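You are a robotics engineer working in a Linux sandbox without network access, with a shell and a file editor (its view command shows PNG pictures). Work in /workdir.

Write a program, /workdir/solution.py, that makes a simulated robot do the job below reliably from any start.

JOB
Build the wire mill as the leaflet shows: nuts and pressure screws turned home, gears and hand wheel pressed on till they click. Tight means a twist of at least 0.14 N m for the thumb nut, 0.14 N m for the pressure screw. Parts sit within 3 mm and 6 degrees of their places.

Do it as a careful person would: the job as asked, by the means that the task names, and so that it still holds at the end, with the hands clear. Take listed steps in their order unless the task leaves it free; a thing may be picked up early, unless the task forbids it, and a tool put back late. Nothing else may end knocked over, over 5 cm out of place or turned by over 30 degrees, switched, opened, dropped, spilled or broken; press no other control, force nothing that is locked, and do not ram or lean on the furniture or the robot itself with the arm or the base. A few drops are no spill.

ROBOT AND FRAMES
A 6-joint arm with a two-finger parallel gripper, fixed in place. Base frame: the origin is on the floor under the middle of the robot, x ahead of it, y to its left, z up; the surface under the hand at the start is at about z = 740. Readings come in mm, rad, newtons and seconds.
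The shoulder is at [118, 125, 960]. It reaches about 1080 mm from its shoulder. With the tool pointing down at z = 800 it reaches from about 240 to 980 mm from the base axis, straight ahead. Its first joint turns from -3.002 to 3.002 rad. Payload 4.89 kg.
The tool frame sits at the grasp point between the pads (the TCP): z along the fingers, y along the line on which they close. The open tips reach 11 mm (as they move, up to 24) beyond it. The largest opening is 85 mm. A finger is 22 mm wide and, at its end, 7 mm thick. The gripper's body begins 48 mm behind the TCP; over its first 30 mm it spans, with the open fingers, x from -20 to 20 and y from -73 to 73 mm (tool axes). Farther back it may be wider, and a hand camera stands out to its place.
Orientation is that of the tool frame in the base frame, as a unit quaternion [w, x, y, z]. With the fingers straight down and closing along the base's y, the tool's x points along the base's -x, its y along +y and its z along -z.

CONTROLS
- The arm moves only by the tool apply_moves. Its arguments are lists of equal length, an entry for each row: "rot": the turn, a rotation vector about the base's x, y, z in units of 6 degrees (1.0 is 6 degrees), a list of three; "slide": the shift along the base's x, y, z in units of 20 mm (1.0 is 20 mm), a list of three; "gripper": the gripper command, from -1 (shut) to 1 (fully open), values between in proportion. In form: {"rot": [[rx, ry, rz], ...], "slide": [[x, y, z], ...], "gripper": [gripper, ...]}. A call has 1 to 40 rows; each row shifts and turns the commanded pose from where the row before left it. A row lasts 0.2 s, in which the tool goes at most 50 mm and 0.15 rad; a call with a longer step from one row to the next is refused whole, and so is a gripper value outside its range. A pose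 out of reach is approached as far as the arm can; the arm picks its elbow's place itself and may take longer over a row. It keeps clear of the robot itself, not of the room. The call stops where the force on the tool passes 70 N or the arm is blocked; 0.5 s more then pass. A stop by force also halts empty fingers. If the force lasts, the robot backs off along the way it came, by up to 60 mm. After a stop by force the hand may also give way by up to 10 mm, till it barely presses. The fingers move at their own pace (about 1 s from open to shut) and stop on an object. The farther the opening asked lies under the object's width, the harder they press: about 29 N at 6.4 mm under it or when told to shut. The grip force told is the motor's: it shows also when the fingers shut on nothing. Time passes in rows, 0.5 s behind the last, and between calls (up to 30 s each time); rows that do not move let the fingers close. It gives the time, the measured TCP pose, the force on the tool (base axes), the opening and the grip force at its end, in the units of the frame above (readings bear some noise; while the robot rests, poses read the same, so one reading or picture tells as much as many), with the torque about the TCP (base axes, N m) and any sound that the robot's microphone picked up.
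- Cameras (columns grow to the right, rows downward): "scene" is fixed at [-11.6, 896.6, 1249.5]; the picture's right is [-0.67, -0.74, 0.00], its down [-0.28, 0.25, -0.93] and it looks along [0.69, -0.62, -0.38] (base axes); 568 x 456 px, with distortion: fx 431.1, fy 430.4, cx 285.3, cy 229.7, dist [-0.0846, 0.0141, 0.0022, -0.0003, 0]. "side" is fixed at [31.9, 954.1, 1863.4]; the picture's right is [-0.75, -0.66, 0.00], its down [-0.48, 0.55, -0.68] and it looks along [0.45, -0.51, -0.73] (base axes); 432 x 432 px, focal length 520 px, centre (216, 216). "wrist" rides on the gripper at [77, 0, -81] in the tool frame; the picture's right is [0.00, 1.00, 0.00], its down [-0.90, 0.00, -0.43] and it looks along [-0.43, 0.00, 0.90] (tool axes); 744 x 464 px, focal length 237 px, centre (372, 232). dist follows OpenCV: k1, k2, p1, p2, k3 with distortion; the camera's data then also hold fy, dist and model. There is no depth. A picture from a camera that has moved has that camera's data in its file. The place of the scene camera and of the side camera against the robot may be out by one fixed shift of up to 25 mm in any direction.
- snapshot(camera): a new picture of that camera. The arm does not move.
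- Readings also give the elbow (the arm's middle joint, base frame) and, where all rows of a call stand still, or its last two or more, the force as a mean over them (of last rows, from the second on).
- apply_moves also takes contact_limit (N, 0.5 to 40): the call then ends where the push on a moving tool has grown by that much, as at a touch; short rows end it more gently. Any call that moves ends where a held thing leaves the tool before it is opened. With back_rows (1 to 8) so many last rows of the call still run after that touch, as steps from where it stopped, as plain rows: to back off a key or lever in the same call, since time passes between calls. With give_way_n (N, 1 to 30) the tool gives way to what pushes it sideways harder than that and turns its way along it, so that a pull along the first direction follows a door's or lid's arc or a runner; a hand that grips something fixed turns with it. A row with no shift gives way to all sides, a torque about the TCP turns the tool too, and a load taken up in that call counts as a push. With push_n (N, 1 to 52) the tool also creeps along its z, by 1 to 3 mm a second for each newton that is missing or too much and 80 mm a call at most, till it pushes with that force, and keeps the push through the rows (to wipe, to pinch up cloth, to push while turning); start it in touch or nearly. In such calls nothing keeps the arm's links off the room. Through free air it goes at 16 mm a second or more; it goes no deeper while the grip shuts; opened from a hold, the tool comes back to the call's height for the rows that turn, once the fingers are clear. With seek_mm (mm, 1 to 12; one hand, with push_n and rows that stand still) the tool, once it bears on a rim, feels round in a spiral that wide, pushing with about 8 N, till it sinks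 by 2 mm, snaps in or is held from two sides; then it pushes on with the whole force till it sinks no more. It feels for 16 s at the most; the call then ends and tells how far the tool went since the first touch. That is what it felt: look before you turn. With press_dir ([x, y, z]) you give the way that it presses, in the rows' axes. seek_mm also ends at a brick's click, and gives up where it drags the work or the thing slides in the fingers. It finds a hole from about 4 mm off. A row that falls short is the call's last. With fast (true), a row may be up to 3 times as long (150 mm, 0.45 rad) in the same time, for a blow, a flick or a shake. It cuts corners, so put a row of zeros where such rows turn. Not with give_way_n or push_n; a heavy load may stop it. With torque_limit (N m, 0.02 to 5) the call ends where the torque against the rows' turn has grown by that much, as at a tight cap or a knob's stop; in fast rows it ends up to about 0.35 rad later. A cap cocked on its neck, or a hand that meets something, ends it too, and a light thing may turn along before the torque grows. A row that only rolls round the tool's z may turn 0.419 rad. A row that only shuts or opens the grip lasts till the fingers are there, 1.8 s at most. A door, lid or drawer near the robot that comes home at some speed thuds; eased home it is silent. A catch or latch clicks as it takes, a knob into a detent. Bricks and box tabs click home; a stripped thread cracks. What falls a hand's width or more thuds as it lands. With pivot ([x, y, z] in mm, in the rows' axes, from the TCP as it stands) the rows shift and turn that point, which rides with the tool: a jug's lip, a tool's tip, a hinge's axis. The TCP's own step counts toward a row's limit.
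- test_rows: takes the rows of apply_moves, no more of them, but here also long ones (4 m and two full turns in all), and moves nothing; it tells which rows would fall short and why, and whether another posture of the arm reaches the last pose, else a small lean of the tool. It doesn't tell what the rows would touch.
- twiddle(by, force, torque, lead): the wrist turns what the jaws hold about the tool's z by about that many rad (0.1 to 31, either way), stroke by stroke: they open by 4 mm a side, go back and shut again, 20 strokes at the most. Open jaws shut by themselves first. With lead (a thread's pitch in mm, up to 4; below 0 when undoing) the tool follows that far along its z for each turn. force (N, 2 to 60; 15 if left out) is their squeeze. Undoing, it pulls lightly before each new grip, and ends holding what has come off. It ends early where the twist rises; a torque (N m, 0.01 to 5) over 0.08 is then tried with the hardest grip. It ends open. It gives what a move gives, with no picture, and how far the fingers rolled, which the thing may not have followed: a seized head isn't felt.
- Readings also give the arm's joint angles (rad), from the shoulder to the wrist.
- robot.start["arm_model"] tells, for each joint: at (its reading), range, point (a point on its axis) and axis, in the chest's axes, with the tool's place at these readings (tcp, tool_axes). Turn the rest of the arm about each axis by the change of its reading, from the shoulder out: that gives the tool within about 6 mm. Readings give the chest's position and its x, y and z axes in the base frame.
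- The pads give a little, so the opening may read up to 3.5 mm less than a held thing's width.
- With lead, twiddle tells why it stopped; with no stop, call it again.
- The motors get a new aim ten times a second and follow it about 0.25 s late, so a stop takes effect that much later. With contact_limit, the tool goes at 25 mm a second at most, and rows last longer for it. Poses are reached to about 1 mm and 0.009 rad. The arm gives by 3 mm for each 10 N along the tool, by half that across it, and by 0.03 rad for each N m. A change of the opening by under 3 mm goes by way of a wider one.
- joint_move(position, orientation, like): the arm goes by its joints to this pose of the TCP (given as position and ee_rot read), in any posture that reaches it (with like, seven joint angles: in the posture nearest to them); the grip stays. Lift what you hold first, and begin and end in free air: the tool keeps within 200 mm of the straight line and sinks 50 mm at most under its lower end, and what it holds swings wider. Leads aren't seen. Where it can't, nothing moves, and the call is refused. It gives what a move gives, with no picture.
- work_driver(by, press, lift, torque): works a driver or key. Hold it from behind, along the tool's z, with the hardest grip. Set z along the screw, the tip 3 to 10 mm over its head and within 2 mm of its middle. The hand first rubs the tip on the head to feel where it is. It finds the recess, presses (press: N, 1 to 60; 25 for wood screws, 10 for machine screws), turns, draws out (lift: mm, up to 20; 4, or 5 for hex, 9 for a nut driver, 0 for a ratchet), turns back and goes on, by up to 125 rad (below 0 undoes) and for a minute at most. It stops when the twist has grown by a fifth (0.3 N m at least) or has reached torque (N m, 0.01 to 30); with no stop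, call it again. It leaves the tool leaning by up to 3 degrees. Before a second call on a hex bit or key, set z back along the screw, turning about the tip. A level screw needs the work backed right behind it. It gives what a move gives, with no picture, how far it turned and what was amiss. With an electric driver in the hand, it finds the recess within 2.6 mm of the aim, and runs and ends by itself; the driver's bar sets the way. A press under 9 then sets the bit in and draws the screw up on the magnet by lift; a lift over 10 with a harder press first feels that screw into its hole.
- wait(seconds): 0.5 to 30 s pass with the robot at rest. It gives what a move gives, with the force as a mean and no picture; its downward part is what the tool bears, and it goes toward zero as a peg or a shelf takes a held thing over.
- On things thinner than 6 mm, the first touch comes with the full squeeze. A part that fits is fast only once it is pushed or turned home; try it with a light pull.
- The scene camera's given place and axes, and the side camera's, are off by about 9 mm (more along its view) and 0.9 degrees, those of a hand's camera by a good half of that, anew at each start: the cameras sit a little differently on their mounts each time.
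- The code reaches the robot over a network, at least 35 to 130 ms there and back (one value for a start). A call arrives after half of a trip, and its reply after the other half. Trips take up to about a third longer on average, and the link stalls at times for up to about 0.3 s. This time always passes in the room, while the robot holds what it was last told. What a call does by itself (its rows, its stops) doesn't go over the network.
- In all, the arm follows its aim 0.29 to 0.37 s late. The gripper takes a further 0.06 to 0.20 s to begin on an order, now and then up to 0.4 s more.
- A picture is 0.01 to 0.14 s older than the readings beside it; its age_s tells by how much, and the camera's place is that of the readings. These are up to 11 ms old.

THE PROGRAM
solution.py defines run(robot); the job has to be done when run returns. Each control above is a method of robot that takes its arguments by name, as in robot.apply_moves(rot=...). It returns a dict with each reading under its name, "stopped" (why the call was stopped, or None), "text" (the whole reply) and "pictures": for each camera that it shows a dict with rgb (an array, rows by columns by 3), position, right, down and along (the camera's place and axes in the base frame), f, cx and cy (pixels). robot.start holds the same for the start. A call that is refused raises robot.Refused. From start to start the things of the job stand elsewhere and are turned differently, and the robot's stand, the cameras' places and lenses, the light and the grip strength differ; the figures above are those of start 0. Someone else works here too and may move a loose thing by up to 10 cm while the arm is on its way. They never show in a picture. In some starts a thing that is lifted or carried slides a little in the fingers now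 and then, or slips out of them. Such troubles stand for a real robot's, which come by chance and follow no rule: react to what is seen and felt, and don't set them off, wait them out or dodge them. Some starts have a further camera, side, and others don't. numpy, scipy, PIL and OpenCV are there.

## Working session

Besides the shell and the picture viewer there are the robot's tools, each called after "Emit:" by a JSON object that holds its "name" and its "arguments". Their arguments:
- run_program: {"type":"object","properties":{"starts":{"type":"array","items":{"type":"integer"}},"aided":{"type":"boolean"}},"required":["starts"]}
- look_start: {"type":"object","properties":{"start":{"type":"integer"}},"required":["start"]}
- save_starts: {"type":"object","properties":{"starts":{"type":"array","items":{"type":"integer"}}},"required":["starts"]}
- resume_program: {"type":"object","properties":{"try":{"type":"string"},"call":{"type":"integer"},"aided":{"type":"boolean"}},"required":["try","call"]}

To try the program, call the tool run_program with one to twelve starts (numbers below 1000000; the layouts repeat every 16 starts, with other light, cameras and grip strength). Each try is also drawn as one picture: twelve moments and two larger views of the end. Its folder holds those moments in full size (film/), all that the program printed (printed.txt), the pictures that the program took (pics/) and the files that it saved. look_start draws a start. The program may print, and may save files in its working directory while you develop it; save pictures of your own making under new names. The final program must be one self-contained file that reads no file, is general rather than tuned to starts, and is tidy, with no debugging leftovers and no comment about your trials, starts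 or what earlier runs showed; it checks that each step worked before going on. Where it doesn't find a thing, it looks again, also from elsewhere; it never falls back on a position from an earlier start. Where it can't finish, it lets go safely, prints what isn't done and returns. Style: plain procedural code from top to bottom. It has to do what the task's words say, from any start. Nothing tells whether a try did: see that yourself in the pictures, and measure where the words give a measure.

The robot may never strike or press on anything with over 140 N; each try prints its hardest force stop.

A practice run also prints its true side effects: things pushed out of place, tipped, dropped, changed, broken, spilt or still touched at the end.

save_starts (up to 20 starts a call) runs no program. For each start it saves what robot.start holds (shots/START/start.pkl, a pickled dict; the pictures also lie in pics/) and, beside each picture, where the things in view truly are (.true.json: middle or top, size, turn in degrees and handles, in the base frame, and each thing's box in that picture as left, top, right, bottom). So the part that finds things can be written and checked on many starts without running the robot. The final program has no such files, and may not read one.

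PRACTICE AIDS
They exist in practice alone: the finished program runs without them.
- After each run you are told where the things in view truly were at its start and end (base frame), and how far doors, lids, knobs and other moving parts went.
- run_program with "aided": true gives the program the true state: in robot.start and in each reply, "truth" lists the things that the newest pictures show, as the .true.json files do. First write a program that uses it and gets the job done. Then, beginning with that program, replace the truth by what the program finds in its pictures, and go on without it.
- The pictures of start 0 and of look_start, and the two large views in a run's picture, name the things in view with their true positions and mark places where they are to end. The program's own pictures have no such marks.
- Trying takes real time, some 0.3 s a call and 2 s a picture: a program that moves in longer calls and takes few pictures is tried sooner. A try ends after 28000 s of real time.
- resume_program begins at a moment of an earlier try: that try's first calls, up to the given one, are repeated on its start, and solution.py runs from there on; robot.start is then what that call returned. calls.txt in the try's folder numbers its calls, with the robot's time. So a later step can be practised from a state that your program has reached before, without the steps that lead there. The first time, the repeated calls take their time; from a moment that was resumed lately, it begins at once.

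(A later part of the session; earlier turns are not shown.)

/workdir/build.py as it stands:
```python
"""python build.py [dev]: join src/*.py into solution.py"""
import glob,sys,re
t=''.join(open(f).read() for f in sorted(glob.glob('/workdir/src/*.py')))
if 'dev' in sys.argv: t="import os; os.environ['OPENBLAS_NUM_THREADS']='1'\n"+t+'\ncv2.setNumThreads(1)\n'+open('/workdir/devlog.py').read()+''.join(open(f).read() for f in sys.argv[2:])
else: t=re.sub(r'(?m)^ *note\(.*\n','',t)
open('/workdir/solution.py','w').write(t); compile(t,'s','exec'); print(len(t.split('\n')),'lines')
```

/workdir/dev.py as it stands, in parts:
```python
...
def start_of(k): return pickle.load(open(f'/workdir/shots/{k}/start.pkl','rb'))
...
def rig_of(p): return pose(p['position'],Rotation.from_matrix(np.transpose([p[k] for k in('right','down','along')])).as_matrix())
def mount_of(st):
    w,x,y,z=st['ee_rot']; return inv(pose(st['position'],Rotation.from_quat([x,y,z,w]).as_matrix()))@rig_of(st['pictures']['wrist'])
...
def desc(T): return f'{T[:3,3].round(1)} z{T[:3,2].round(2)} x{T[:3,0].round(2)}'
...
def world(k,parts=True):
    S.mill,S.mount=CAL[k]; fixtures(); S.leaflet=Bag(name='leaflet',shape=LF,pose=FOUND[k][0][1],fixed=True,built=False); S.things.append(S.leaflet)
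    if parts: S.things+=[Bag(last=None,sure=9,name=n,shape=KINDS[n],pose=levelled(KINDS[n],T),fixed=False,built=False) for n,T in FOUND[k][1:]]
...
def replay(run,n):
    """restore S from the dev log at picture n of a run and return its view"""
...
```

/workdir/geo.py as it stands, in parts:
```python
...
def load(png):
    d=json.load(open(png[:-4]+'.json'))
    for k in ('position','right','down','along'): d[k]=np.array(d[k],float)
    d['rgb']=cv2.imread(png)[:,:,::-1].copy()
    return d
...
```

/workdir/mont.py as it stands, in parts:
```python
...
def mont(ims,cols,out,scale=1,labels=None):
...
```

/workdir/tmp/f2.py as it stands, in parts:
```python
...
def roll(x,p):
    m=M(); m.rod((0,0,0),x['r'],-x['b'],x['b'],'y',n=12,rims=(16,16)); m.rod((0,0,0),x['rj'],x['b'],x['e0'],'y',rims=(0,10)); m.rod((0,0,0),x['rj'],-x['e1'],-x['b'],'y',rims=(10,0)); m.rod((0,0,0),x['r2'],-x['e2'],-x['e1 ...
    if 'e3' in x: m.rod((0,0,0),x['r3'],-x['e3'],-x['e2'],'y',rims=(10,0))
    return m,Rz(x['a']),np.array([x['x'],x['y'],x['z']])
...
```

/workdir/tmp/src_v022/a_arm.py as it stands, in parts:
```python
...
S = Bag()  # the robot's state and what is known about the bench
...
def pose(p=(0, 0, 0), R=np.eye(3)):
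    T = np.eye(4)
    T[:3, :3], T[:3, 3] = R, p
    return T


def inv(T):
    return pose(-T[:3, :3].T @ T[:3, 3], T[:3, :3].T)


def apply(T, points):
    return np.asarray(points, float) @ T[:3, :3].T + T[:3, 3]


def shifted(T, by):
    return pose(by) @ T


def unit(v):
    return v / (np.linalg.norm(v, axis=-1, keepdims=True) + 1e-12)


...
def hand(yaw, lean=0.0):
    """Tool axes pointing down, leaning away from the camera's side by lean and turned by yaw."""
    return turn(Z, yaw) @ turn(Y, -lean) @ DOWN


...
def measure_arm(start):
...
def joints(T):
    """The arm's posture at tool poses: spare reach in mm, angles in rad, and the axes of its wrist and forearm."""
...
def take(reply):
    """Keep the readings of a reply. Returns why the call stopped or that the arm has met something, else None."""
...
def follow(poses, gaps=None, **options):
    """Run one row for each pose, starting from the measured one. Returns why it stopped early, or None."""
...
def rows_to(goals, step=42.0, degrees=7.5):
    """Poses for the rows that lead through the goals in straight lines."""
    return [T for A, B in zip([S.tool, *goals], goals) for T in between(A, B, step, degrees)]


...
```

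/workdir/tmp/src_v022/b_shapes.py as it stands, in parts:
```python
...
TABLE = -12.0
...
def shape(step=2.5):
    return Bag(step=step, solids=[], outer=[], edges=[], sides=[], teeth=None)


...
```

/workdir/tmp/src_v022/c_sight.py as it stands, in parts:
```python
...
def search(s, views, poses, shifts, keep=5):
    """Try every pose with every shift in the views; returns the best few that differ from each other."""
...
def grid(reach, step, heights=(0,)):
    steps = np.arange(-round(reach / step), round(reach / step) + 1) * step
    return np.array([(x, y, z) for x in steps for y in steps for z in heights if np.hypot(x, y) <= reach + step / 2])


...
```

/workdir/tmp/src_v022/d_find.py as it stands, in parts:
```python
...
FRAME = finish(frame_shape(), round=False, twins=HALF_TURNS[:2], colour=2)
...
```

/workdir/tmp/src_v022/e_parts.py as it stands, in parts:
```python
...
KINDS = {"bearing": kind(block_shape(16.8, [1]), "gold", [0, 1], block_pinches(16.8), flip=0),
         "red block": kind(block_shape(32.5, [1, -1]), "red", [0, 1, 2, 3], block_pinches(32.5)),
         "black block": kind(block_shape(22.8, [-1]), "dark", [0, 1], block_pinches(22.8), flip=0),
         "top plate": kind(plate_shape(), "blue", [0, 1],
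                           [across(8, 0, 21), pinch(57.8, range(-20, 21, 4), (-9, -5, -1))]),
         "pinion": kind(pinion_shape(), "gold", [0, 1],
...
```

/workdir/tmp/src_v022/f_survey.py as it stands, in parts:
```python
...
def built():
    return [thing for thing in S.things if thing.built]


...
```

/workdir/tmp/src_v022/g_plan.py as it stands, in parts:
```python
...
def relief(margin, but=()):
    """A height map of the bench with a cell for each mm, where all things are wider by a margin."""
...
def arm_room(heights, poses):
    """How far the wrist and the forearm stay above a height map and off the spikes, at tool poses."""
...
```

View /workdir/tmp/o.png

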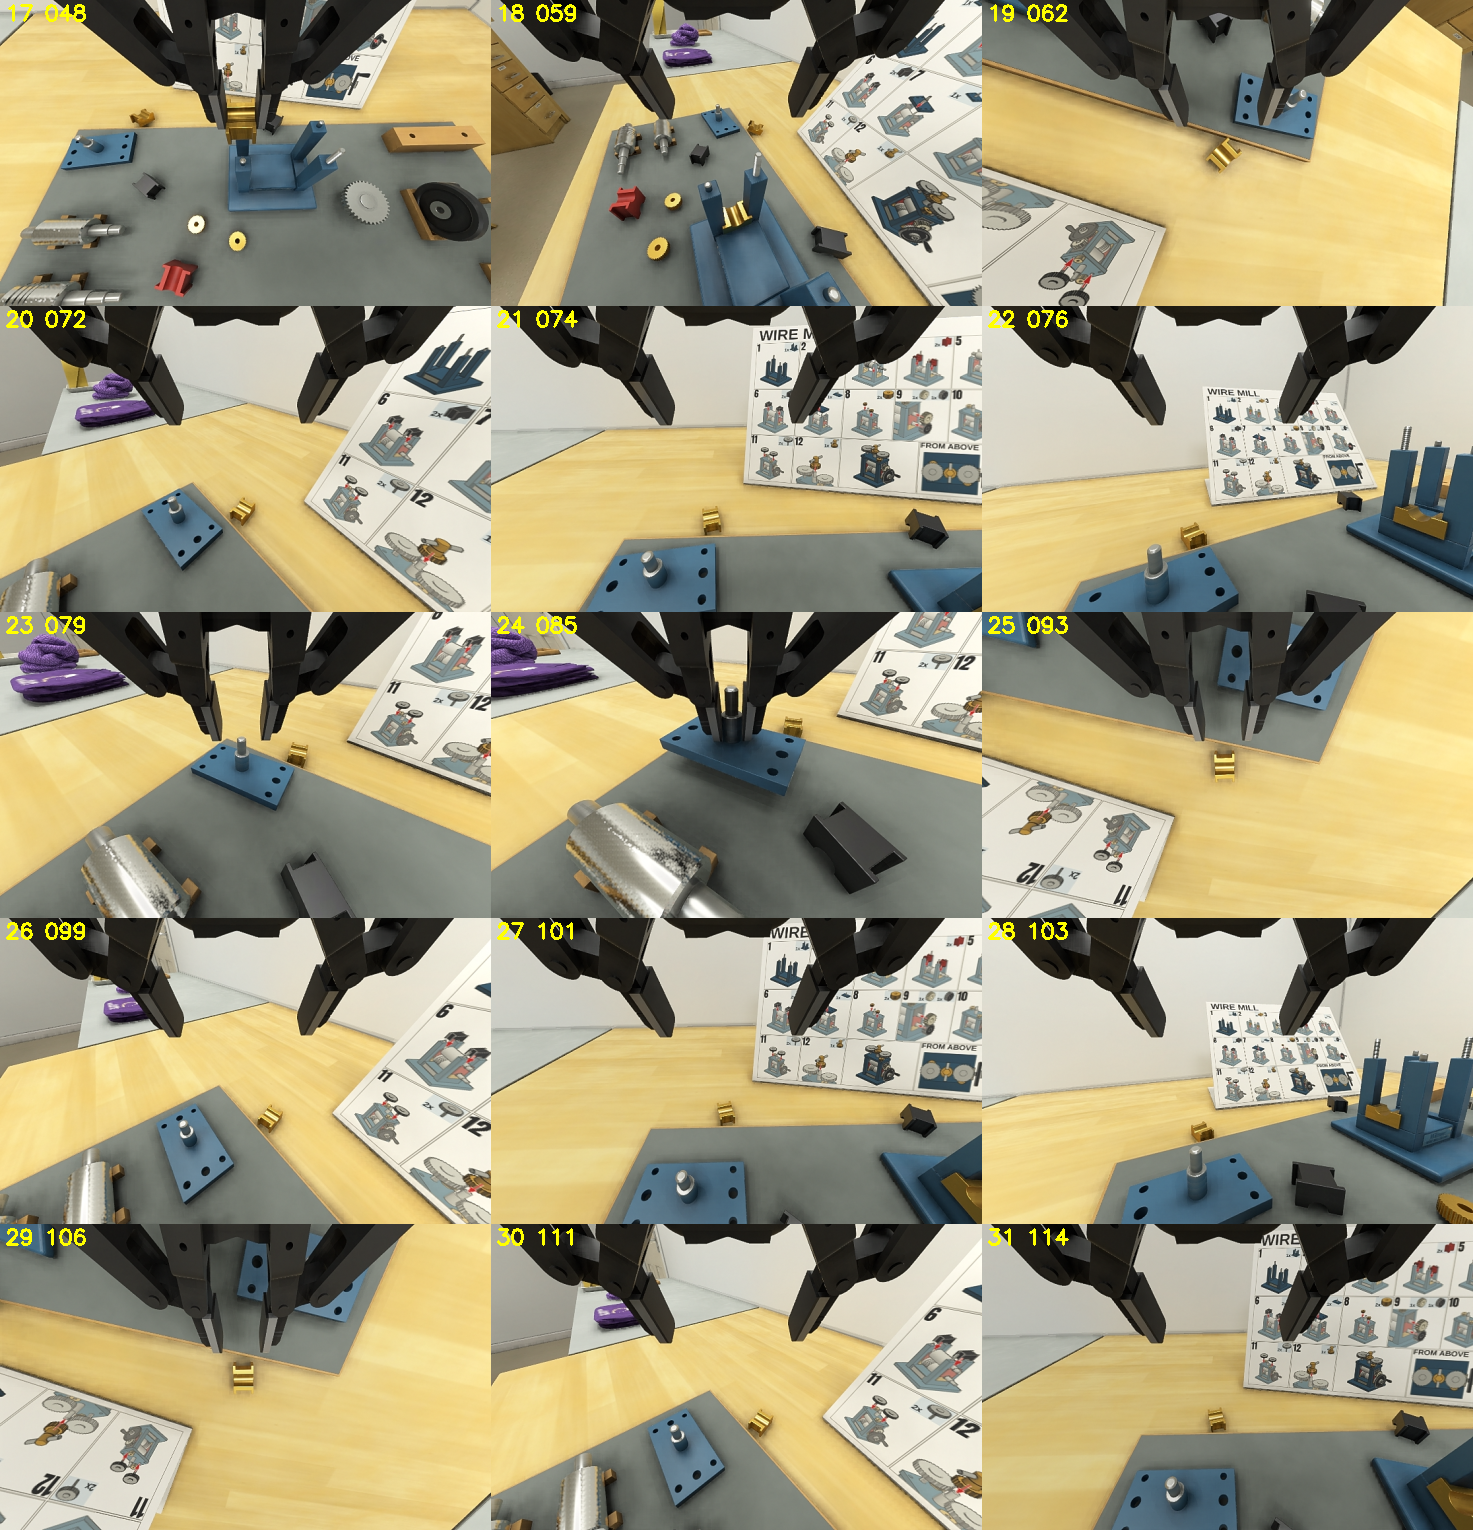

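```bash
cd /workdir; python - <<'E'
exec(open('/workdir/dev.py').read())
st=start_of(12); measure_arm(st); print(S.arm); m=st['arm_model']
for k in m: print(k,np.round(m[k],2).tolist())
world(12); N=mount_of(st)
fs=sorted(glob.glob(f'/workdir/runs/022_start76/pics/*_wrist.png'))
N=rig_of(geo.load(fs[0])); N=inv(pose(st['position'],Rotation.from_quat(np.roll(st['ee_rot'],-1)).as_matrix()))@N
T=inv(S.mill)@rig_of(geo.load(fs[25]))@inv(N); print(desc(T))
H=relief(4,[t for t in S.things if not t.built])
for d in (0,14,30,44,58):
    U=T@pose(d*Z); L=apply(inv(S.mill),np.array(joints(U[None]).links)+S.arm.base)[:,:,0]
    out=[]
    for a,b in L:
        u=np.clip((FRAME.skin-a)@(b-a)/((b-a)@(b-a)),0,1); D=np.linalg.norm(a+u[:,None]*(b-a)-FRAME.skin,axis=1); i=D.argmin()
        out.append(f'{D[i]:.0f}@u{u[i]:.2f}{FRAME.skin[i].round()}')
    print(d,arm_room(relief(4),U[None]),out,joints(U).spare)
print(L)
E
```

```text
namespace(base=array([ 60.2,  -0.1, 960. ]), side=np.float64(133.88588000000001), stretch=np.float64(817.0449949713793), wrist=np.float64(99.994), tool=np.float64(242.07482037295935), roll=3.05433)
at [-1.19, -0.2, 0.0, 1.87, 1.67, 1.57, -1.2]
range [[-2.97, 2.97], [-1.66, 1.95], [0.0, 0.0], [0.03, 2.86], [-1.15, 4.76], [-2.97, 2.97], [-3.05, 3.05]]
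point [[60.0, 0.0, 0.0], [188.3, 50.7, 0.0], [188.3, 50.7, 0.0], [34.7, 83.0, 416.1], [178.1, -279.8, 377.3], [296.2, -233.1, 377.3], [332.9, -326.2, 277.4]]
axis [[0.0, 0.0, 1.0], [0.93, 0.37, 0.0], [0.0, 0.0, 0.0], [0.93, 0.37, 0.0], [-0.93, -0.37, 0.0], [-0.37, 0.93, -0.0], [-0.0, -0.0, -1.0]]Traceback (most recent call last):
  File "<stdin>", line 3, in <module>
    return _wrapfunc(a, 'round', decimals=decimals, out=out)
    return _wrapit(obj, method, *args, **kwds)
    result = getattr(arr, method)(*args, **kwds)
numpy._core._exceptions._UFuncOutputCastingError: Cannot cast ufunc 'multiply' output from dtype('float64') to dtype('bool') with casting rule 'same_kind'
```

```bash
cd /workdir && ls runs/022_start76/film; grep -l "leant\|blocked" runs/0*/replies.txt | head -30; grep -h "leant\|blocked" runs/0*/replies.txt | cut -c1-330 | head -20
```

```text
00_0s.png
01_12s.png
02_28s.png
03_79s.png
04_90s.png
05_102s.png
06_120s.png
07_155s.png
08_179s.png
09_216s.png
10_245s.png
11_275s.png
runs/014_start10/replies.txt
runs/015_start15/replies.txt
runs/015_start4/replies.txt
runs/017_start28/replies.txt
runs/018_start40/replies.txt
runs/019_start56/replies.txt
#284 533.6 apply_moves 4  p[-123.4,129.3,48.1] F[0.6,-0.2,0.1] T[-0.01,-0.01,0.0] gap 20.8 26.9 the forearm leant on something, up to 43 N | stops so far: 1 | stopped in row 4: the arm was blocked (forearm on something outside); the commanded pose is now the measured one
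#626 1219.3 apply_moves 14  p[120.9,-417.2,89.4] F[1.1,0.1,0.2] T[0.01,0.02,0.01] gap 48.3 0.1 the forearm leant on something, up to 73 N | stops so far: 1 | stopped in row 14: the arm was blocked (forearm on something outside); the commanded pose is now the measured one
#628 1221.6 apply_moves 2  p[128.0,-428.9,106.5] F[-0.5,0.2,-0.1] T[0.01,-0.0,-0.01] gap 48.3 0.0 the forearm leant on something, up to 34 N | hardest press of base, trunk or arm so far: 31 N | stops so far: 1
#629 1224.8 apply_moves 7  p[137.7,-387.1,159.1] F[-0.6,0.4,0.1] T[0.03,-0.04,-0.0] gap 84.9 0.1 the forearm leant on something, up to 30 N | hardest press of base, trunk or arm so far: 31 N | stops so far: 1
#635 1236.8 apply_moves 12  p[126.5,-433.7,90.3] F[-0.2,-0.1,0.1] T[0.0,0.01,0.02] gap 48.2 0.1 the forearm leant on something, up to 60 N | hardest press of base, trunk or arm so far: 31 N | stops so far: 2 | stopped in row 11: the arm was blocked; the commanded pose is now the measured one
#637 1239.0 apply_moves 2  p[131.3,-445.2,106.8] F[0.9,-0.3,-0.4] T[0.01,0.01,-0.0] gap 48.2 0.1 the forearm leant on something, up to 33 N | hardest press of base, trunk or arm so far: 32 N | stops so far: 2
#638 1241.6 apply_moves 9  p[144.7,-473.9,161.5] F[-0.4,-0.3,1.0] T[0.01,-0.05,0.0] gap 84.6 0.1 the forearm leant on something, up to 33 N | hardest press of base, trunk or arm so far: 33 N | stops so far: 2
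#644 1251.8 apply_moves 9  p[127.9,-440.5,90.2] F[-0.7,0.1,0.1] T[0.02,-0.03,-0.04] gap 47.9 0.1 the forearm leant on something, up to 47 N | hardest press of base, trunk or arm so far: 33 N | stops so far: 3 | stopped in row 8: the arm was blocked; the commanded pose is now the measured one
#645 1252.8 apply_moves 1  p[128.2,-440.5,90.2] F[-0.8,0.1,0.9] T[-0.01,0.03,-0.01] gap 47.9 0.1 mean force: [0.03, -0.25, -0.06] | the forearm leant on something, up to 12 N | hardest press of base, trunk or arm so far: 33 N | stops so far: 3
#646 1253.9 apply_moves 2  p[129.9,-441.0,95.1] F[-0.5,-0.6,-1.2] T[0.0,0.02,0.02] gap 47.9 0.0 the forearm leant on something, up to 51 N | hardest press of base, trunk or arm so far: 37 N | stops so far: 4 | stopped in row 2: the arm was blocked; the commanded pose is now the measured one
#647 1254.9 apply_moves 1  p[130.0,-441.0,95.1] F[-0.1,0.1,-0.3] T[-0.02,-0.01,0.02] gap 47.9 0.1 mean force: [-0.04, 0.02, -0.2] | the forearm leant on something, up to 12 N | hardest press of base, trunk or arm so far: 37 N | stops so far: 4
#648 1256.0 apply_moves 2  p[131.3,-441.1,99.5] F[-0.4,0.1,0.0] T[0.02,0.01,0.02] gap 47.9 0.0 the forearm leant on something, up to 36 N | hardest press of base, trunk or arm so far: 37 N | stops so far: 5 | stopped in row 2: the arm was blocked (forearm on something outside); the commanded pose is now the measured one
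#649 1256.9 apply_moves 1  p[131.3,-441.1,99.5] F[0.5,-0.3,-0.2] T[0.02,0.05,0.03] gap 47.9 0.1 mean force: [-0.26, -0.2, 0.02] | the forearm leant on something, up to 14 N | hardest press of base, trunk or arm so far: 37 N | stops so far: 5
#650 1258.0 apply_moves 2  p[132.9,-441.5,103.7] F[0.7,-1.0,-0.5] T[0.03,-0.01,0.01] gap 47.9 0.1 the forearm leant on something, up to 69 N | hardest press of base, trunk or arm so far: 60 N | stops so far: 6 | stopped in row 2: the arm was blocked; the commanded pose is now the measured one
#651 1259.1 apply_moves 2  p[131.2,-441.7,117.2] F[-1.0,0.6,-0.4] T[-0.06,-0.01,0.01] gap 47.9 0.0 the forearm leant on something, up to 19 N | hardest press of base, trunk or arm so far: 60 N | stops so far: 7 | stopped in row 2: the arm was blocked; the commanded pose is now the measured one
#491 997.7 apply_moves 35  p[-51.5,-420.6,90.7] F[-0.5,-0.1,-0.1] T[-0.0,-0.03,0.03] gap 47.9 0.0 the forearm leant on something, up to 65 N | hardest press of base, trunk or arm so far: 64 N | stops so far: 1 | stopped in row 32: the arm was blocked (forearm on something outside); the commanded pose is now the measured one
#493 1000.9 apply_moves 2  p[-52.0,-418.7,101.7] F[-0.3,0.2,-0.4] T[0.0,0.02,0.03] gap 47.9 0.1 the forearm leant on something, up to 70 N | hardest press of base, trunk or arm so far: 64 N | stops so far: 2 | stopped in row 2: the arm was blocked (forearm on something outside); the commanded pose is now the measured one
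#495 1004.1 apply_moves 2  p[-51.8,-417.8,113.7] F[-0.1,-0.4,-1.0] T[-0.02,-0.05,-0.01] gap 47.9 0.1 the forearm leant on something, up to 75 N | hardest press of base, trunk or arm so far: 74 N | stops so far: 3 | stopped in row 2: the arm was blocked (forearm on something outside); the commanded pose is now the measured one
#497 1007.3 apply_moves 2  p[-52.6,-417.3,124.8] F[0.4,0.7,0.2] T[-0.04,0.0,-0.01] gap 47.9 0.0 the forearm leant on something, up to 73 N | hardest press of base, trunk or arm so far: 74 N | stops so far: 4 | stopped in row 2: the arm was blocked (forearm on something outside); the commanded pose is now the measured one
#499 1010.6 apply_moves 2  p[-51.9,-416.3,136.6] F[-0.2,0.5,0.2] T[-0.03,-0.02,-0.01] gap 47.9 0.1 the forearm leant on something, up to 73 N | hardest press of base, trunk or arm so far: 74 N | stops so far: 5 | stopped in row 2: the arm was blocked (forearm on something outside); the commanded pose is now the measured one
```

```bash
cd /workdir && for r in 017_start28 018_start40 019_start56; do echo $r; grep -h "leant\|blocked" runs/$r/replies.txt | cut -c1-250 | head -4; done; cat > tmp/t64.py <<'E'
exec(open('/workdir/dev.py').read())
st=start_of(12); measure_arm(st); m=st['arm_model']; print(m.keys())
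world(12)
fs=sorted(glob.glob(f'/workdir/runs/022_start76/pics/*_wrist.png'))
N=rig_of(geo.load(fs[0])); N=inv(pose(st['position'],Rotation.from_quat(np.roll(st['ee_rot'],-1)).as_matrix()))@N
T=inv(S.mill)@rig_of(geo.load(fs[25]))@inv(N); print(desc(T))
for d in (0,14,30,44,58):
    U=T@pose(d*Z); L=apply(inv(S.mill),np.array(joints(U[None]).links)+S.arm.base)[:,:,0]
    out=[]
    for a,b in L:
        u=np.clip((FRAME.skin-a)@(b-a)/((b-a)@(b-a)),0,1); D=np.linalg.norm(a+u[:,None]*(b-a)-FRAME.skin,axis=1); i=D.argmin()
        out.append(f'{D[i]:.0f}@u{u[i]:.2f}{FRAME.skin[i].round()}')
    print(d,arm_room(relief(4),U[None]),out,joints(U).spare)
print(L)
a=[cv2.resize(cv2.imread(f'runs/022_start76/film/{f}.png'),None,fx=1.4,fy=1.4) for f in ('08_179s','10_245s')]; print(a[0].shape); mont(a,2,'tmp/o.png')
E
python tmp/t64.py
```

```text
017_start28
#54 113.2 apply_moves 4 {'contact_limit': 5} p[125.2,218.5,31.0] F[-0.14,-0.28,-0.3] T[-0.05,-0.01,-0.0] gap 41.2 0.1 the forearm leant on something, up to 29 N
#55 114.1 apply_moves 1  p[126.0,219.3,30.6] F[-0.21,-0.35,0.6] T[0.01,0.02,-0.02] gap 41.2 0.0 the forearm leant on something, up to 51 N | hardest press of base, trunk or arm so far: 51 N
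#56 116.0 apply_moves 1  p[124.1,215.3,41.7] F[0.49,-0.07,-0.1] T[0.03,-0.01,0.04] gap 41.2 0.1 the forearm leant on something, up to 77 N | hardest press of base, trunk or arm so far: 77 N | stops so far: 1 | stopped in row 1: the arm was blocked (f
#57 116.9 apply_moves 1  p[125.9,218.7,32.2] F[0.57,0.14,0.1] T[-0.03,0.0,-0.01] gap 41.2 0.0 the forearm leant on something, up to 10 N | hardest press of base, trunk or arm so far: 77 N | stops so far: 1
018_start40
#256 488.2 apply_moves 8 {'contact_limit': 3} p[38.1,203.6,34.0] F[-0.4,0.2,-1.1] T[0.02,-0.03,-0.03] gap 20.9 33.4 the forearm leant on something, up to 48 N | hardest press of base, trunk or arm so far: 48 N
#257 489.6 apply_moves 1  p[39.5,203.9,35.1] F[0.0,1.0,1.0] T[0.02,-0.01,0.02] gap 37.3 0.1 mean force: [0.13, -0.15, 0.09] | the forearm leant on something, up to 48 N | hardest press of base, trunk or arm so far: 48 N
#258 490.9 apply_moves 3  p[27.5,190.6,49.6] F[-0.9,-0.3,0.2] T[0.02,0.02,-0.0] gap 37.3 0.1 the forearm leant on something, up to 39 N | hardest press of base, trunk or arm so far: 48 N
019_start56
#256 507.8 apply_moves 9 {'contact_limit': 3} p[38.4,203.6,31.4] F[-0.7,-0.4,-0.5] T[-0.03,-0.02,-0.03] gap 21.1 22.5 the forearm leant on something, up to 35 N | hardest press of base, trunk or arm so far: 35 N
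#257 509.2 apply_moves 1  p[38.5,203.2,31.0] F[-0.4,-0.3,-0.4] T[-0.02,-0.05,-0.03] gap 37.0 0.1 mean force: [-0.1, 0.26, -0.21] | the forearm leant on something, up to 37 N | hardest press of base, trunk or arm so far: 37 N
#258 510.5 apply_moves 3  p[31.1,191.4,50.5] F[-0.5,0.2,-0.4] T[-0.02,-0.02,0.0] gap 37.0 0.1 the forearm leant on something, up to 36 N | hardest press of base, trunk or arm so far: 37 N
dict_keys(['at', 'range', 'point', 'axis', 'slides', 'tcp', 'tool_axes'])
[ 40.4 190.4  59. ] z[ 0.69  0.16 -0.71] x[0.69 0.16 0.71]
0 [42.93] ['147@u0.00[-29.  50. 110.]', '173@u0.64[-29.  50. 110.]', '87@u1.00[-22. -39. 136.]', '102@u0.00[-29.  34. 110.]'] 114.95658967880013
14 [33.26] ['140@u0.00[-29.  50. 110.]', '162@u0.64[-29.  50. 110.]', '77@u1.00[-22. -39. 136.]', '89@u0.00[-29.  34. 110.]'] 105.71562872545178
30 [23.81] ['134@u0.00[-29.  50. 110.]', '151@u0.63[-29.  50. 110.]', '66@u1.00[-29. -34. 110.]', '75@u0.00[-29.  34. 110.]'] 94.96966439704624
44 [17.5] ['130@u0.00[-29.  50. 110.]', '141@u0.63[-29.  50. 110.]', '56@u1.00[-29. -34. 110.]', '63@u0.00[-29.  34. 110.]'] 85.41168456313392
58 [13.65] ['127@u0.00[-29.  50. 110.]', '133@u0.63[-29.  50. 110.]', '48@u1.00[-29. -34. 110.]', '51@u0.00[-29.  34. 110.]'] 75.71462848669535
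[[[ -44.92  170.7   146.9 ]
  [ -99.92  157.99  203.59]]

 [[ -80.12  165.32  196.21]
  [-152.71  115.56  114.64]]

 [[-146.66  119.71  121.44]
  [ -63.04   -2.27  121.44]]

 [[ -74.91   15.05  121.44]
  [-358.05 -187.53  335.29]]]
(560, 896, 3)
```

View /workdir/tmp/o.png

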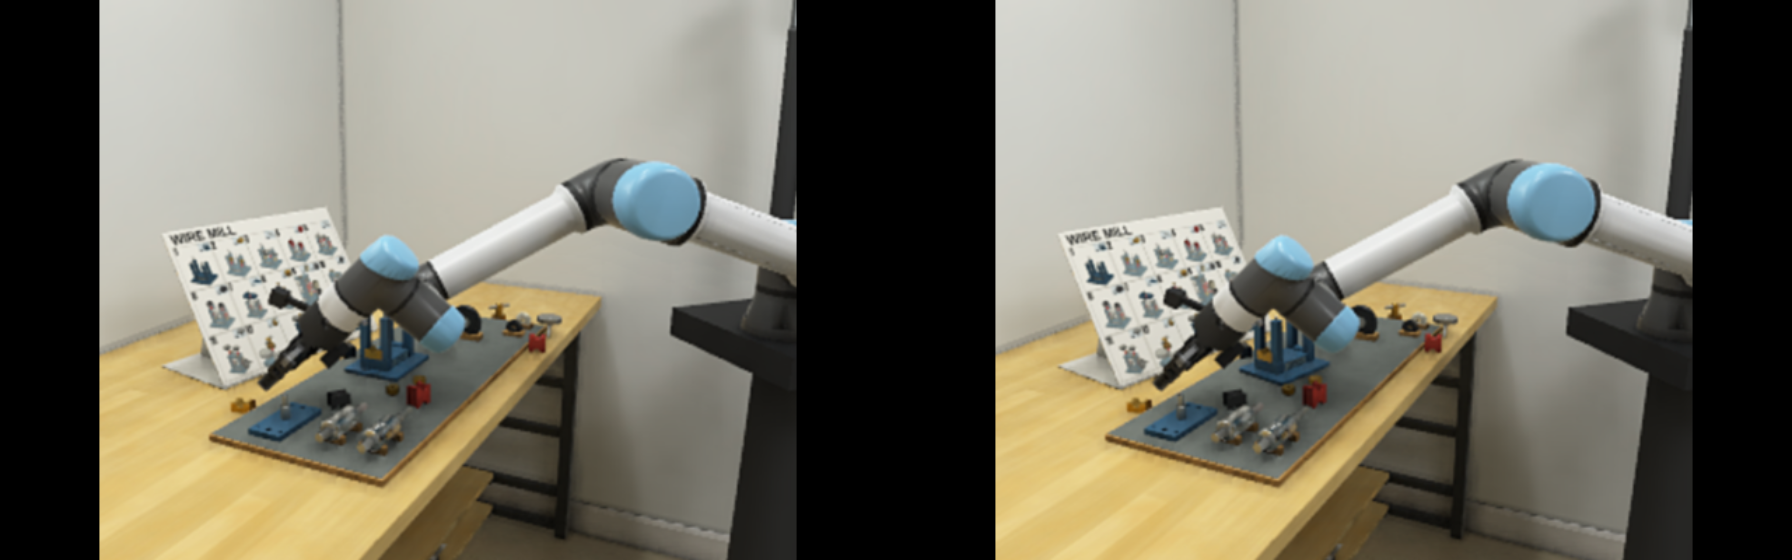

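```bash
cd /workdir && cat > tmp/t65.py <<'E'
exec(open('/workdir/dev.py').read())
import re
def local(U,pts):
    L=apply(inv(S.mill),np.array(joints(U[None]).links)+S.arm.base)[:,:,0]
    n=unit(L[2,0]-L[2,1]); o=L[3,0]; f=unit(L[3,1]-o); w=np.cross(n,f)
    q=(pts-o)@np.c_[n,f,w]
    best=[]
    for a,b in L[2:]:
        u=np.clip((pts-a)@(b-a)/((b-a)@(b-a)),0,1); D=np.linalg.norm(a+u[:,None]*(b-a)-pts,axis=1); i=D.argmin(); best.append((round(D[i]),q[i].round().tolist(),pts[i].round().tolist()))
    c=np.hypot(q[:,1],q[:,2]); k=(q[:,0]>-75)&(q[:,0]<60)
    i=np.flatnonzero(k)[c[k].argmin()] if k.any() else 0
    return best,('cyl',round(c[i]),round(q[i,0]))
for run in ('017_start28','018_start40','019_start56','014_start10'):
    measure_arm(start_of(int(run.split('start')[1])%16))
    R=open(f'runs/{run}/replies.txt').read().split('\n'); i=[j for j,l in enumerate(R) if 'leant' in l][0]
    call=int(R[i].split()[0][1:]); p=np.array(json.loads(re.search(r' p(\[.*?\])',R[i]).group(1))); p0=np.array(json.loads(re.search(r' p(\[.*?\])',R[i-1]).group(1)))
    n=max(int(m.group(2)) for m in re.finditer(r'#(\d+) p(\d+) ',open(f'runs/{run}/log.txt').read()) if int(m.group(1))<=call)
    try: replay(run,n)
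    except Exception as e: print(run,e); continue
    pts=np.vstack([apply(t.pose,t.shape.skin) for t in S.things if t.pose is not None and t.name!='leaflet'])
    print(run,desc(S.tool),len(built()))
    for q in (p0,p): print('  ',q,*local(pose(q,S.tool[:3,:3]),pts))
world(12); st=start_of(12); measure_arm(st)
T=pose([40.4,190.4,59.],np.c_[[0.69,0.16,0.71],np.cross([0.69,0.16,-0.71],[0.69,0.16,0.71]),[0.69,0.16,-0.71]])
for d in (30,44,58): print(d,*local(T@pose(d*Z),FRAME.skin))
E
python tmp/t65.py
```

```text
017_start28 [118.6 181.3  67.4] z[ 0.09  0.66 -0.75] x[0.58 0.58 0.58] 2
   [123.2 210.   33.6] [(47, [147.0, -22.0, -38.0], [19.0, 39.0, 134.0]), (90, [60.0, -1.0, -66.0], [29.0, -50.0, 110.0])] ('cyl', 156, 31)
   [125.2 218.5  31. ] [(40, [144.0, -16.0, -34.0], [20.0, 43.0, 136.0]), (84, [54.0, 8.0, -64.0], [29.0, -50.0, 110.0])] ('cyl', 64, 58)
018_start40 [ 36.7 205.   48.7] z[ 0.25  0.44 -0.86] x[0.43 0.75 0.5 ] 11
   [ 36.2 202.7  34.1] [(73, [4.0, -65.0, -33.0], [-22.0, -39.0, 136.0]), (73, [4.0, -65.0, -33.0], [-22.0, -39.0, 136.0])] ('cyl', 73, 4)
   [ 38.1 203.6  34. ] [(72, [4.0, -63.0, -35.0], [-22.0, -39.0, 136.0]), (72, [4.0, -63.0, -35.0], [-22.0, -39.0, 136.0])] ('cyl', 72, 4)
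019_start56 [ 38.1 203.7  47.5] z[ 0.25  0.43 -0.86] x[0.44 0.75 0.5 ] 11
   [ 35.7 206.   35.3] [(73, [-1.0, -64.0, -36.0], [-22.0, -39.0, 136.0]), (73, [-1.0, -64.0, -36.0], [-22.0, -39.0, 136.0])] ('cyl', 73, -1)
   [ 38.4 203.6  31.4] [(69, [2.0, -61.0, -33.0], [-22.0, -39.0, 136.0]), (69, [2.0, -61.0, -33.0], [-22.0, -39.0, 136.0])] ('cyl', 69, 2)
014_start10 [-110.7  126.3   44.2] z[ 0.87  0.   -0.5 ] x[0.5  0.01 0.87] 11
   [-110.7  126.3   44.2] [(228, [-163.0, -136.0, 111.0], [-54.0, -27.0, 11.0]), (241, [-151.0, -141.0, 121.0], [-54.0, -11.0, 11.0])] ('cyl', 330, 59)
   [-123.4  129.3   48.1] [(239, [-173.0, -142.0, 115.0], [-54.0, -23.0, 11.0]), (252, [-160.0, -147.0, 125.0], [-54.0, -5.0, 11.0])] ('cyl', 327, 54)
30 [(67, [-73.0, -39.0, -11.0], [-29.0, -34.0, 110.0]), (75, [-18.0, -72.0, 10.0], [-29.0, 34.0, 110.0])] ('cyl', 40, -73)
44 [(57, [-70.0, -26.0, -8.0], [-29.0, -34.0, 110.0]), (63, [-14.0, -60.0, 13.0], [-29.0, 34.0, 110.0])] ('cyl', 26, -75)
58 [(48, [-66.0, -14.0, -4.0], [-29.0, -34.0, 110.0]), (51, [-10.0, -47.0, 16.0], [-29.0, 34.0, 110.0])] ('cyl', 11, -74)
```

```bash
cd /workdir && cat > tmp/t66.py <<'E'
exec(open('/workdir/dev.py').read())
import re
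rows=[]
def local(U,pts):
    L=apply(inv(S.mill),np.array(joints(U[None]).links)+S.arm.base)[:,:,0]
    n=unit(L[2,0]-L[2,1]); o=L[3,0]; f=unit(L[3,1]-o); w=np.cross(n,f); e=unit(L[1,0]-L[1,1])
    return np.c_[(pts-o)@np.c_[n,f,w],(pts-o)@e,(pts-o)@np.cross(n,e)]
for d in sorted(glob.glob('runs/01[5-9]_start*')+glob.glob('runs/02[01]_start*')):
    if not os.path.exists(d+'/st') or 'leant' in open(d+'/replies.txt').read(): continue
    k=int(d.split('start')[1]); measure_arm(start_of(k%16)); log=open(d+'/log.txt').read()
    gr={int(m.group(1)) for m in re.finditer(r' p(\d+) gripped',log)}
    for f in glob.glob(d+'/st/p*.pkl'):
        n=int(f.split('/p')[-1][:-4])
        if n<16: continue
        s=pickle.load(open(f,'rb')); S.mill=s['mill']
        sh=lambda nm: FRAME if nm=='frame' else KINDS.get(nm)
        pts=[apply(T,sh(nm).skin[::3]) for nm,T,b in s['things'] if T is not None and sh(nm) and (b or nm in('hand wheel','pressure screw','top plate'))]
        for U in [s['tool']]+([s['tool']@pose(58*Z)] if n in gr else []):
            c=apply(U,(0,0,-242)); P=np.vstack(pts+[grid(260,12,[0])+c*(1,1,0)+(0,0,TABLE)])
            q=local(U,P); m=(np.hypot(q[:,1],q[:,2])<100)&(q[:,0]>-110)&(q[:,0]<210)
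            if m.any(): rows.append(np.c_[q[m],np.full(m.sum(),k),np.full(m.sum(),n),np.full(m.sum(),int(d[5:8])),P[m,2]])
R=np.vstack(rows); np.save('tmp/near.npy',R); print(R.shape)
r=np.hypot(R[:,1],R[:,2])
for a in range(-110,210,15):
    m=np.flatnonzero((R[:,0]>=a)&(R[:,0]<a+15))
    if len(m):
        seen=set(); o=[]
        for i in m[r[m].argsort()]:
            if (R[i,5]%16,) not in seen and len(o)<3: seen.add((R[i,5]%16,)); o.append(f'{r[i]:.0f}(f{R[i,1]:.0f} w{R[i,2]:.0f} e{R[i,3]:.0f} {R[i,7]:.0f}/{R[i,5]:.0f} p{R[i,6]:.0f} z{R[i,8]:.0f})')
        print(a,*o)
E
time python tmp/t66.py
```

```text
(4925, 9)
-110 59(f-44 w-40 e27 18/45 p98 z152) 83(f56 w-62 e-78 16/24 p47 z160) 87(f18 w-85 e-62 19/59 p45 z118)
-95 60(f-46 w-39 e30 18/45 p98 z152) 80(f15 w-79 e-61 15/8 p47 z120) 86(f20 w-84 e-62 17/27 p45 z118)
-80 62(f42 w-46 e-61 15/8 p47 z158) 87(f-72 w-50 e8 18/47 p38 z136) 90(f43 w-79 e-77 21/64 p47 z136)
-65 59(f39 w-43 e-57 15/8 p47 z160) 87(f-72 w-50 e8 18/47 p38 z136) 91(f47 w-78 e-80 17/32 p43 z136)
-50 59(f-11 w-58 e-29 15/8 p47 z135) 75(f9 w-75 e-51 18/44 p19 z118)
-35 58(f-12 w-57 e-27 15/8 p47 z135) 77(f11 w-76 e-53 19/60 p19 z118) 88(f-81 w-35 e-55 20/65 p99 z45)
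-20 71(f-23 w-68 e-12 20/64 p53 z136) 76(f3 w-75 e-51 15/8 p47 z121) 78(f48 w-62 e-75 18/44 p19 z136)
-5 87(f23 w-84 e-72 15/8 p47 z117) 88(f-80 w-37 e-56 20/65 p99 z45) 90(f13 w-89 e-54 20/64 p53 z118)
10 90(f-86 w-27 e-48 20/65 p99 z45) 95(f0 w-95 e-46 20/64 p53 z110)
25 58(f-29 w-50 e-7 18/44 p19 z136)
40 59(f-29 w-51 e-7 19/60 p19 z136)
55 75(f5 w-74 e-49 18/44 p19 z118)
70 83(f5 w-83 e-53 19/60 p19 z110)
100 96(f-90 w-35 e-40 18/47 p207 z71)
115 96(f-88 w-37 e-42 18/47 p207 z71) 98(f-66 w-72 e-15 18/49 p94 z121)
130 81(f-44 w-68 e-25 18/49 p94 z135)
145 81(f-53 w-62 e-15 18/49 p94 z136)
160 72(f-67 w-27 e21 18/49 p94 z160) 83(f1 w-83 e-28 20/64 p87 z160)
175 71(f-66 w-27 e20 18/49 p94 z160) 83(f2 w-83 e-29 20/64 p87 z160)
190 76(f-67 w-36 e13 18/49 p94 z152) 89(f-17 w-87 e-13 20/64 p87 z152)
205 75(f-65 w-37 e11 18/49 p94 z152) 89(f-15 w-87 e-15 20/64 p87 z152)
real	2m14.667s
user	2m5.335s
sys	0m1.764s
```

```bash
cd /workdir && cat > tmp/probe.py <<'E'

def run(robot):
    import pickle,os
    k=int(os.getcwd().split('start')[-1])//16
    S.robot, S.reply, S.mount = robot, robot.start, np.eye(4)
    S.mill=pickle.load(open('/workdir/tmp/cal.pkl','rb'))[12][0]
    S.back_wall, S.side_wall = np.inf, -np.inf
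    S.things, S.failed, S.held, S.asked, S.heard = [], [], None, 40, ""
    measure_arm(robot.start); take(robot.start)
    P=[[(0,0),(-30,0),(-55,0)],[(30,0),(60,0),(-45,0)],[(-15,0),(-65,0)],[(-75,0)],[(-88,0)],[(0,25),(0,42)],[(0,-30),(0,-70),(0,-130)],[(0,55)],
       [(127,-20),(127,0),(127,-40)],[(95,-20),(155,-20)],[(-40,30)],[(-40,-40),(-55,-50)]][k%12]
    stud=np.array([-21,-42,136.]); out=[]
    base=apply(inv(S.mill),S.arm.base); d=unit((stud-base)*(1,1,0)); yaw=np.degrees(np.arctan2(d[1],d[0]))
    for n_,a in P:
        T=pose((100,200,250),hand(yaw,62))
        for _ in range(30):
            L=apply(inv(S.mill),np.array(joints(T[None]).links)+S.arm.base)[:,:,0]
            n=unit(L[2,0]-L[2,1]); o=np.cross(n,Z); T[:3,:3]=hand(np.degrees(np.arctan2(o[1],o[0])),62)
            T[:3,3]+=0.6*(stud-n_*n-a*o+(150 if n_>80 or a<-60 else 100)*Z-L[3,0])
        up=shifted(S.tool,(330-S.tool[2,3])*Z)
        follow(rows_to([up,shifted(T,(330-T[2,3])*Z),T]))
        hit=False
        while not hit and S.tool[2,3]>T[2,3]-(125 if n_>80 or a<-60 else 95):
            st=follow([shifted(S.tool,-1.5*Z),shifted(S.tool,-3*Z)]); hit=bool(st) or 'leant' in S.reply['text']
            out.append((n_,a,S.tool.copy(),hit,S.reply['text'] if hit else ''))
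        pickle.dump(out,open('probe.pkl','wb'))
        follow(rows_to([shifted(S.tool,40*Z)],10)); follow([S.tool]*2)
E
python build.py dev tmp/probe.py
```

```text
2174 lines
```

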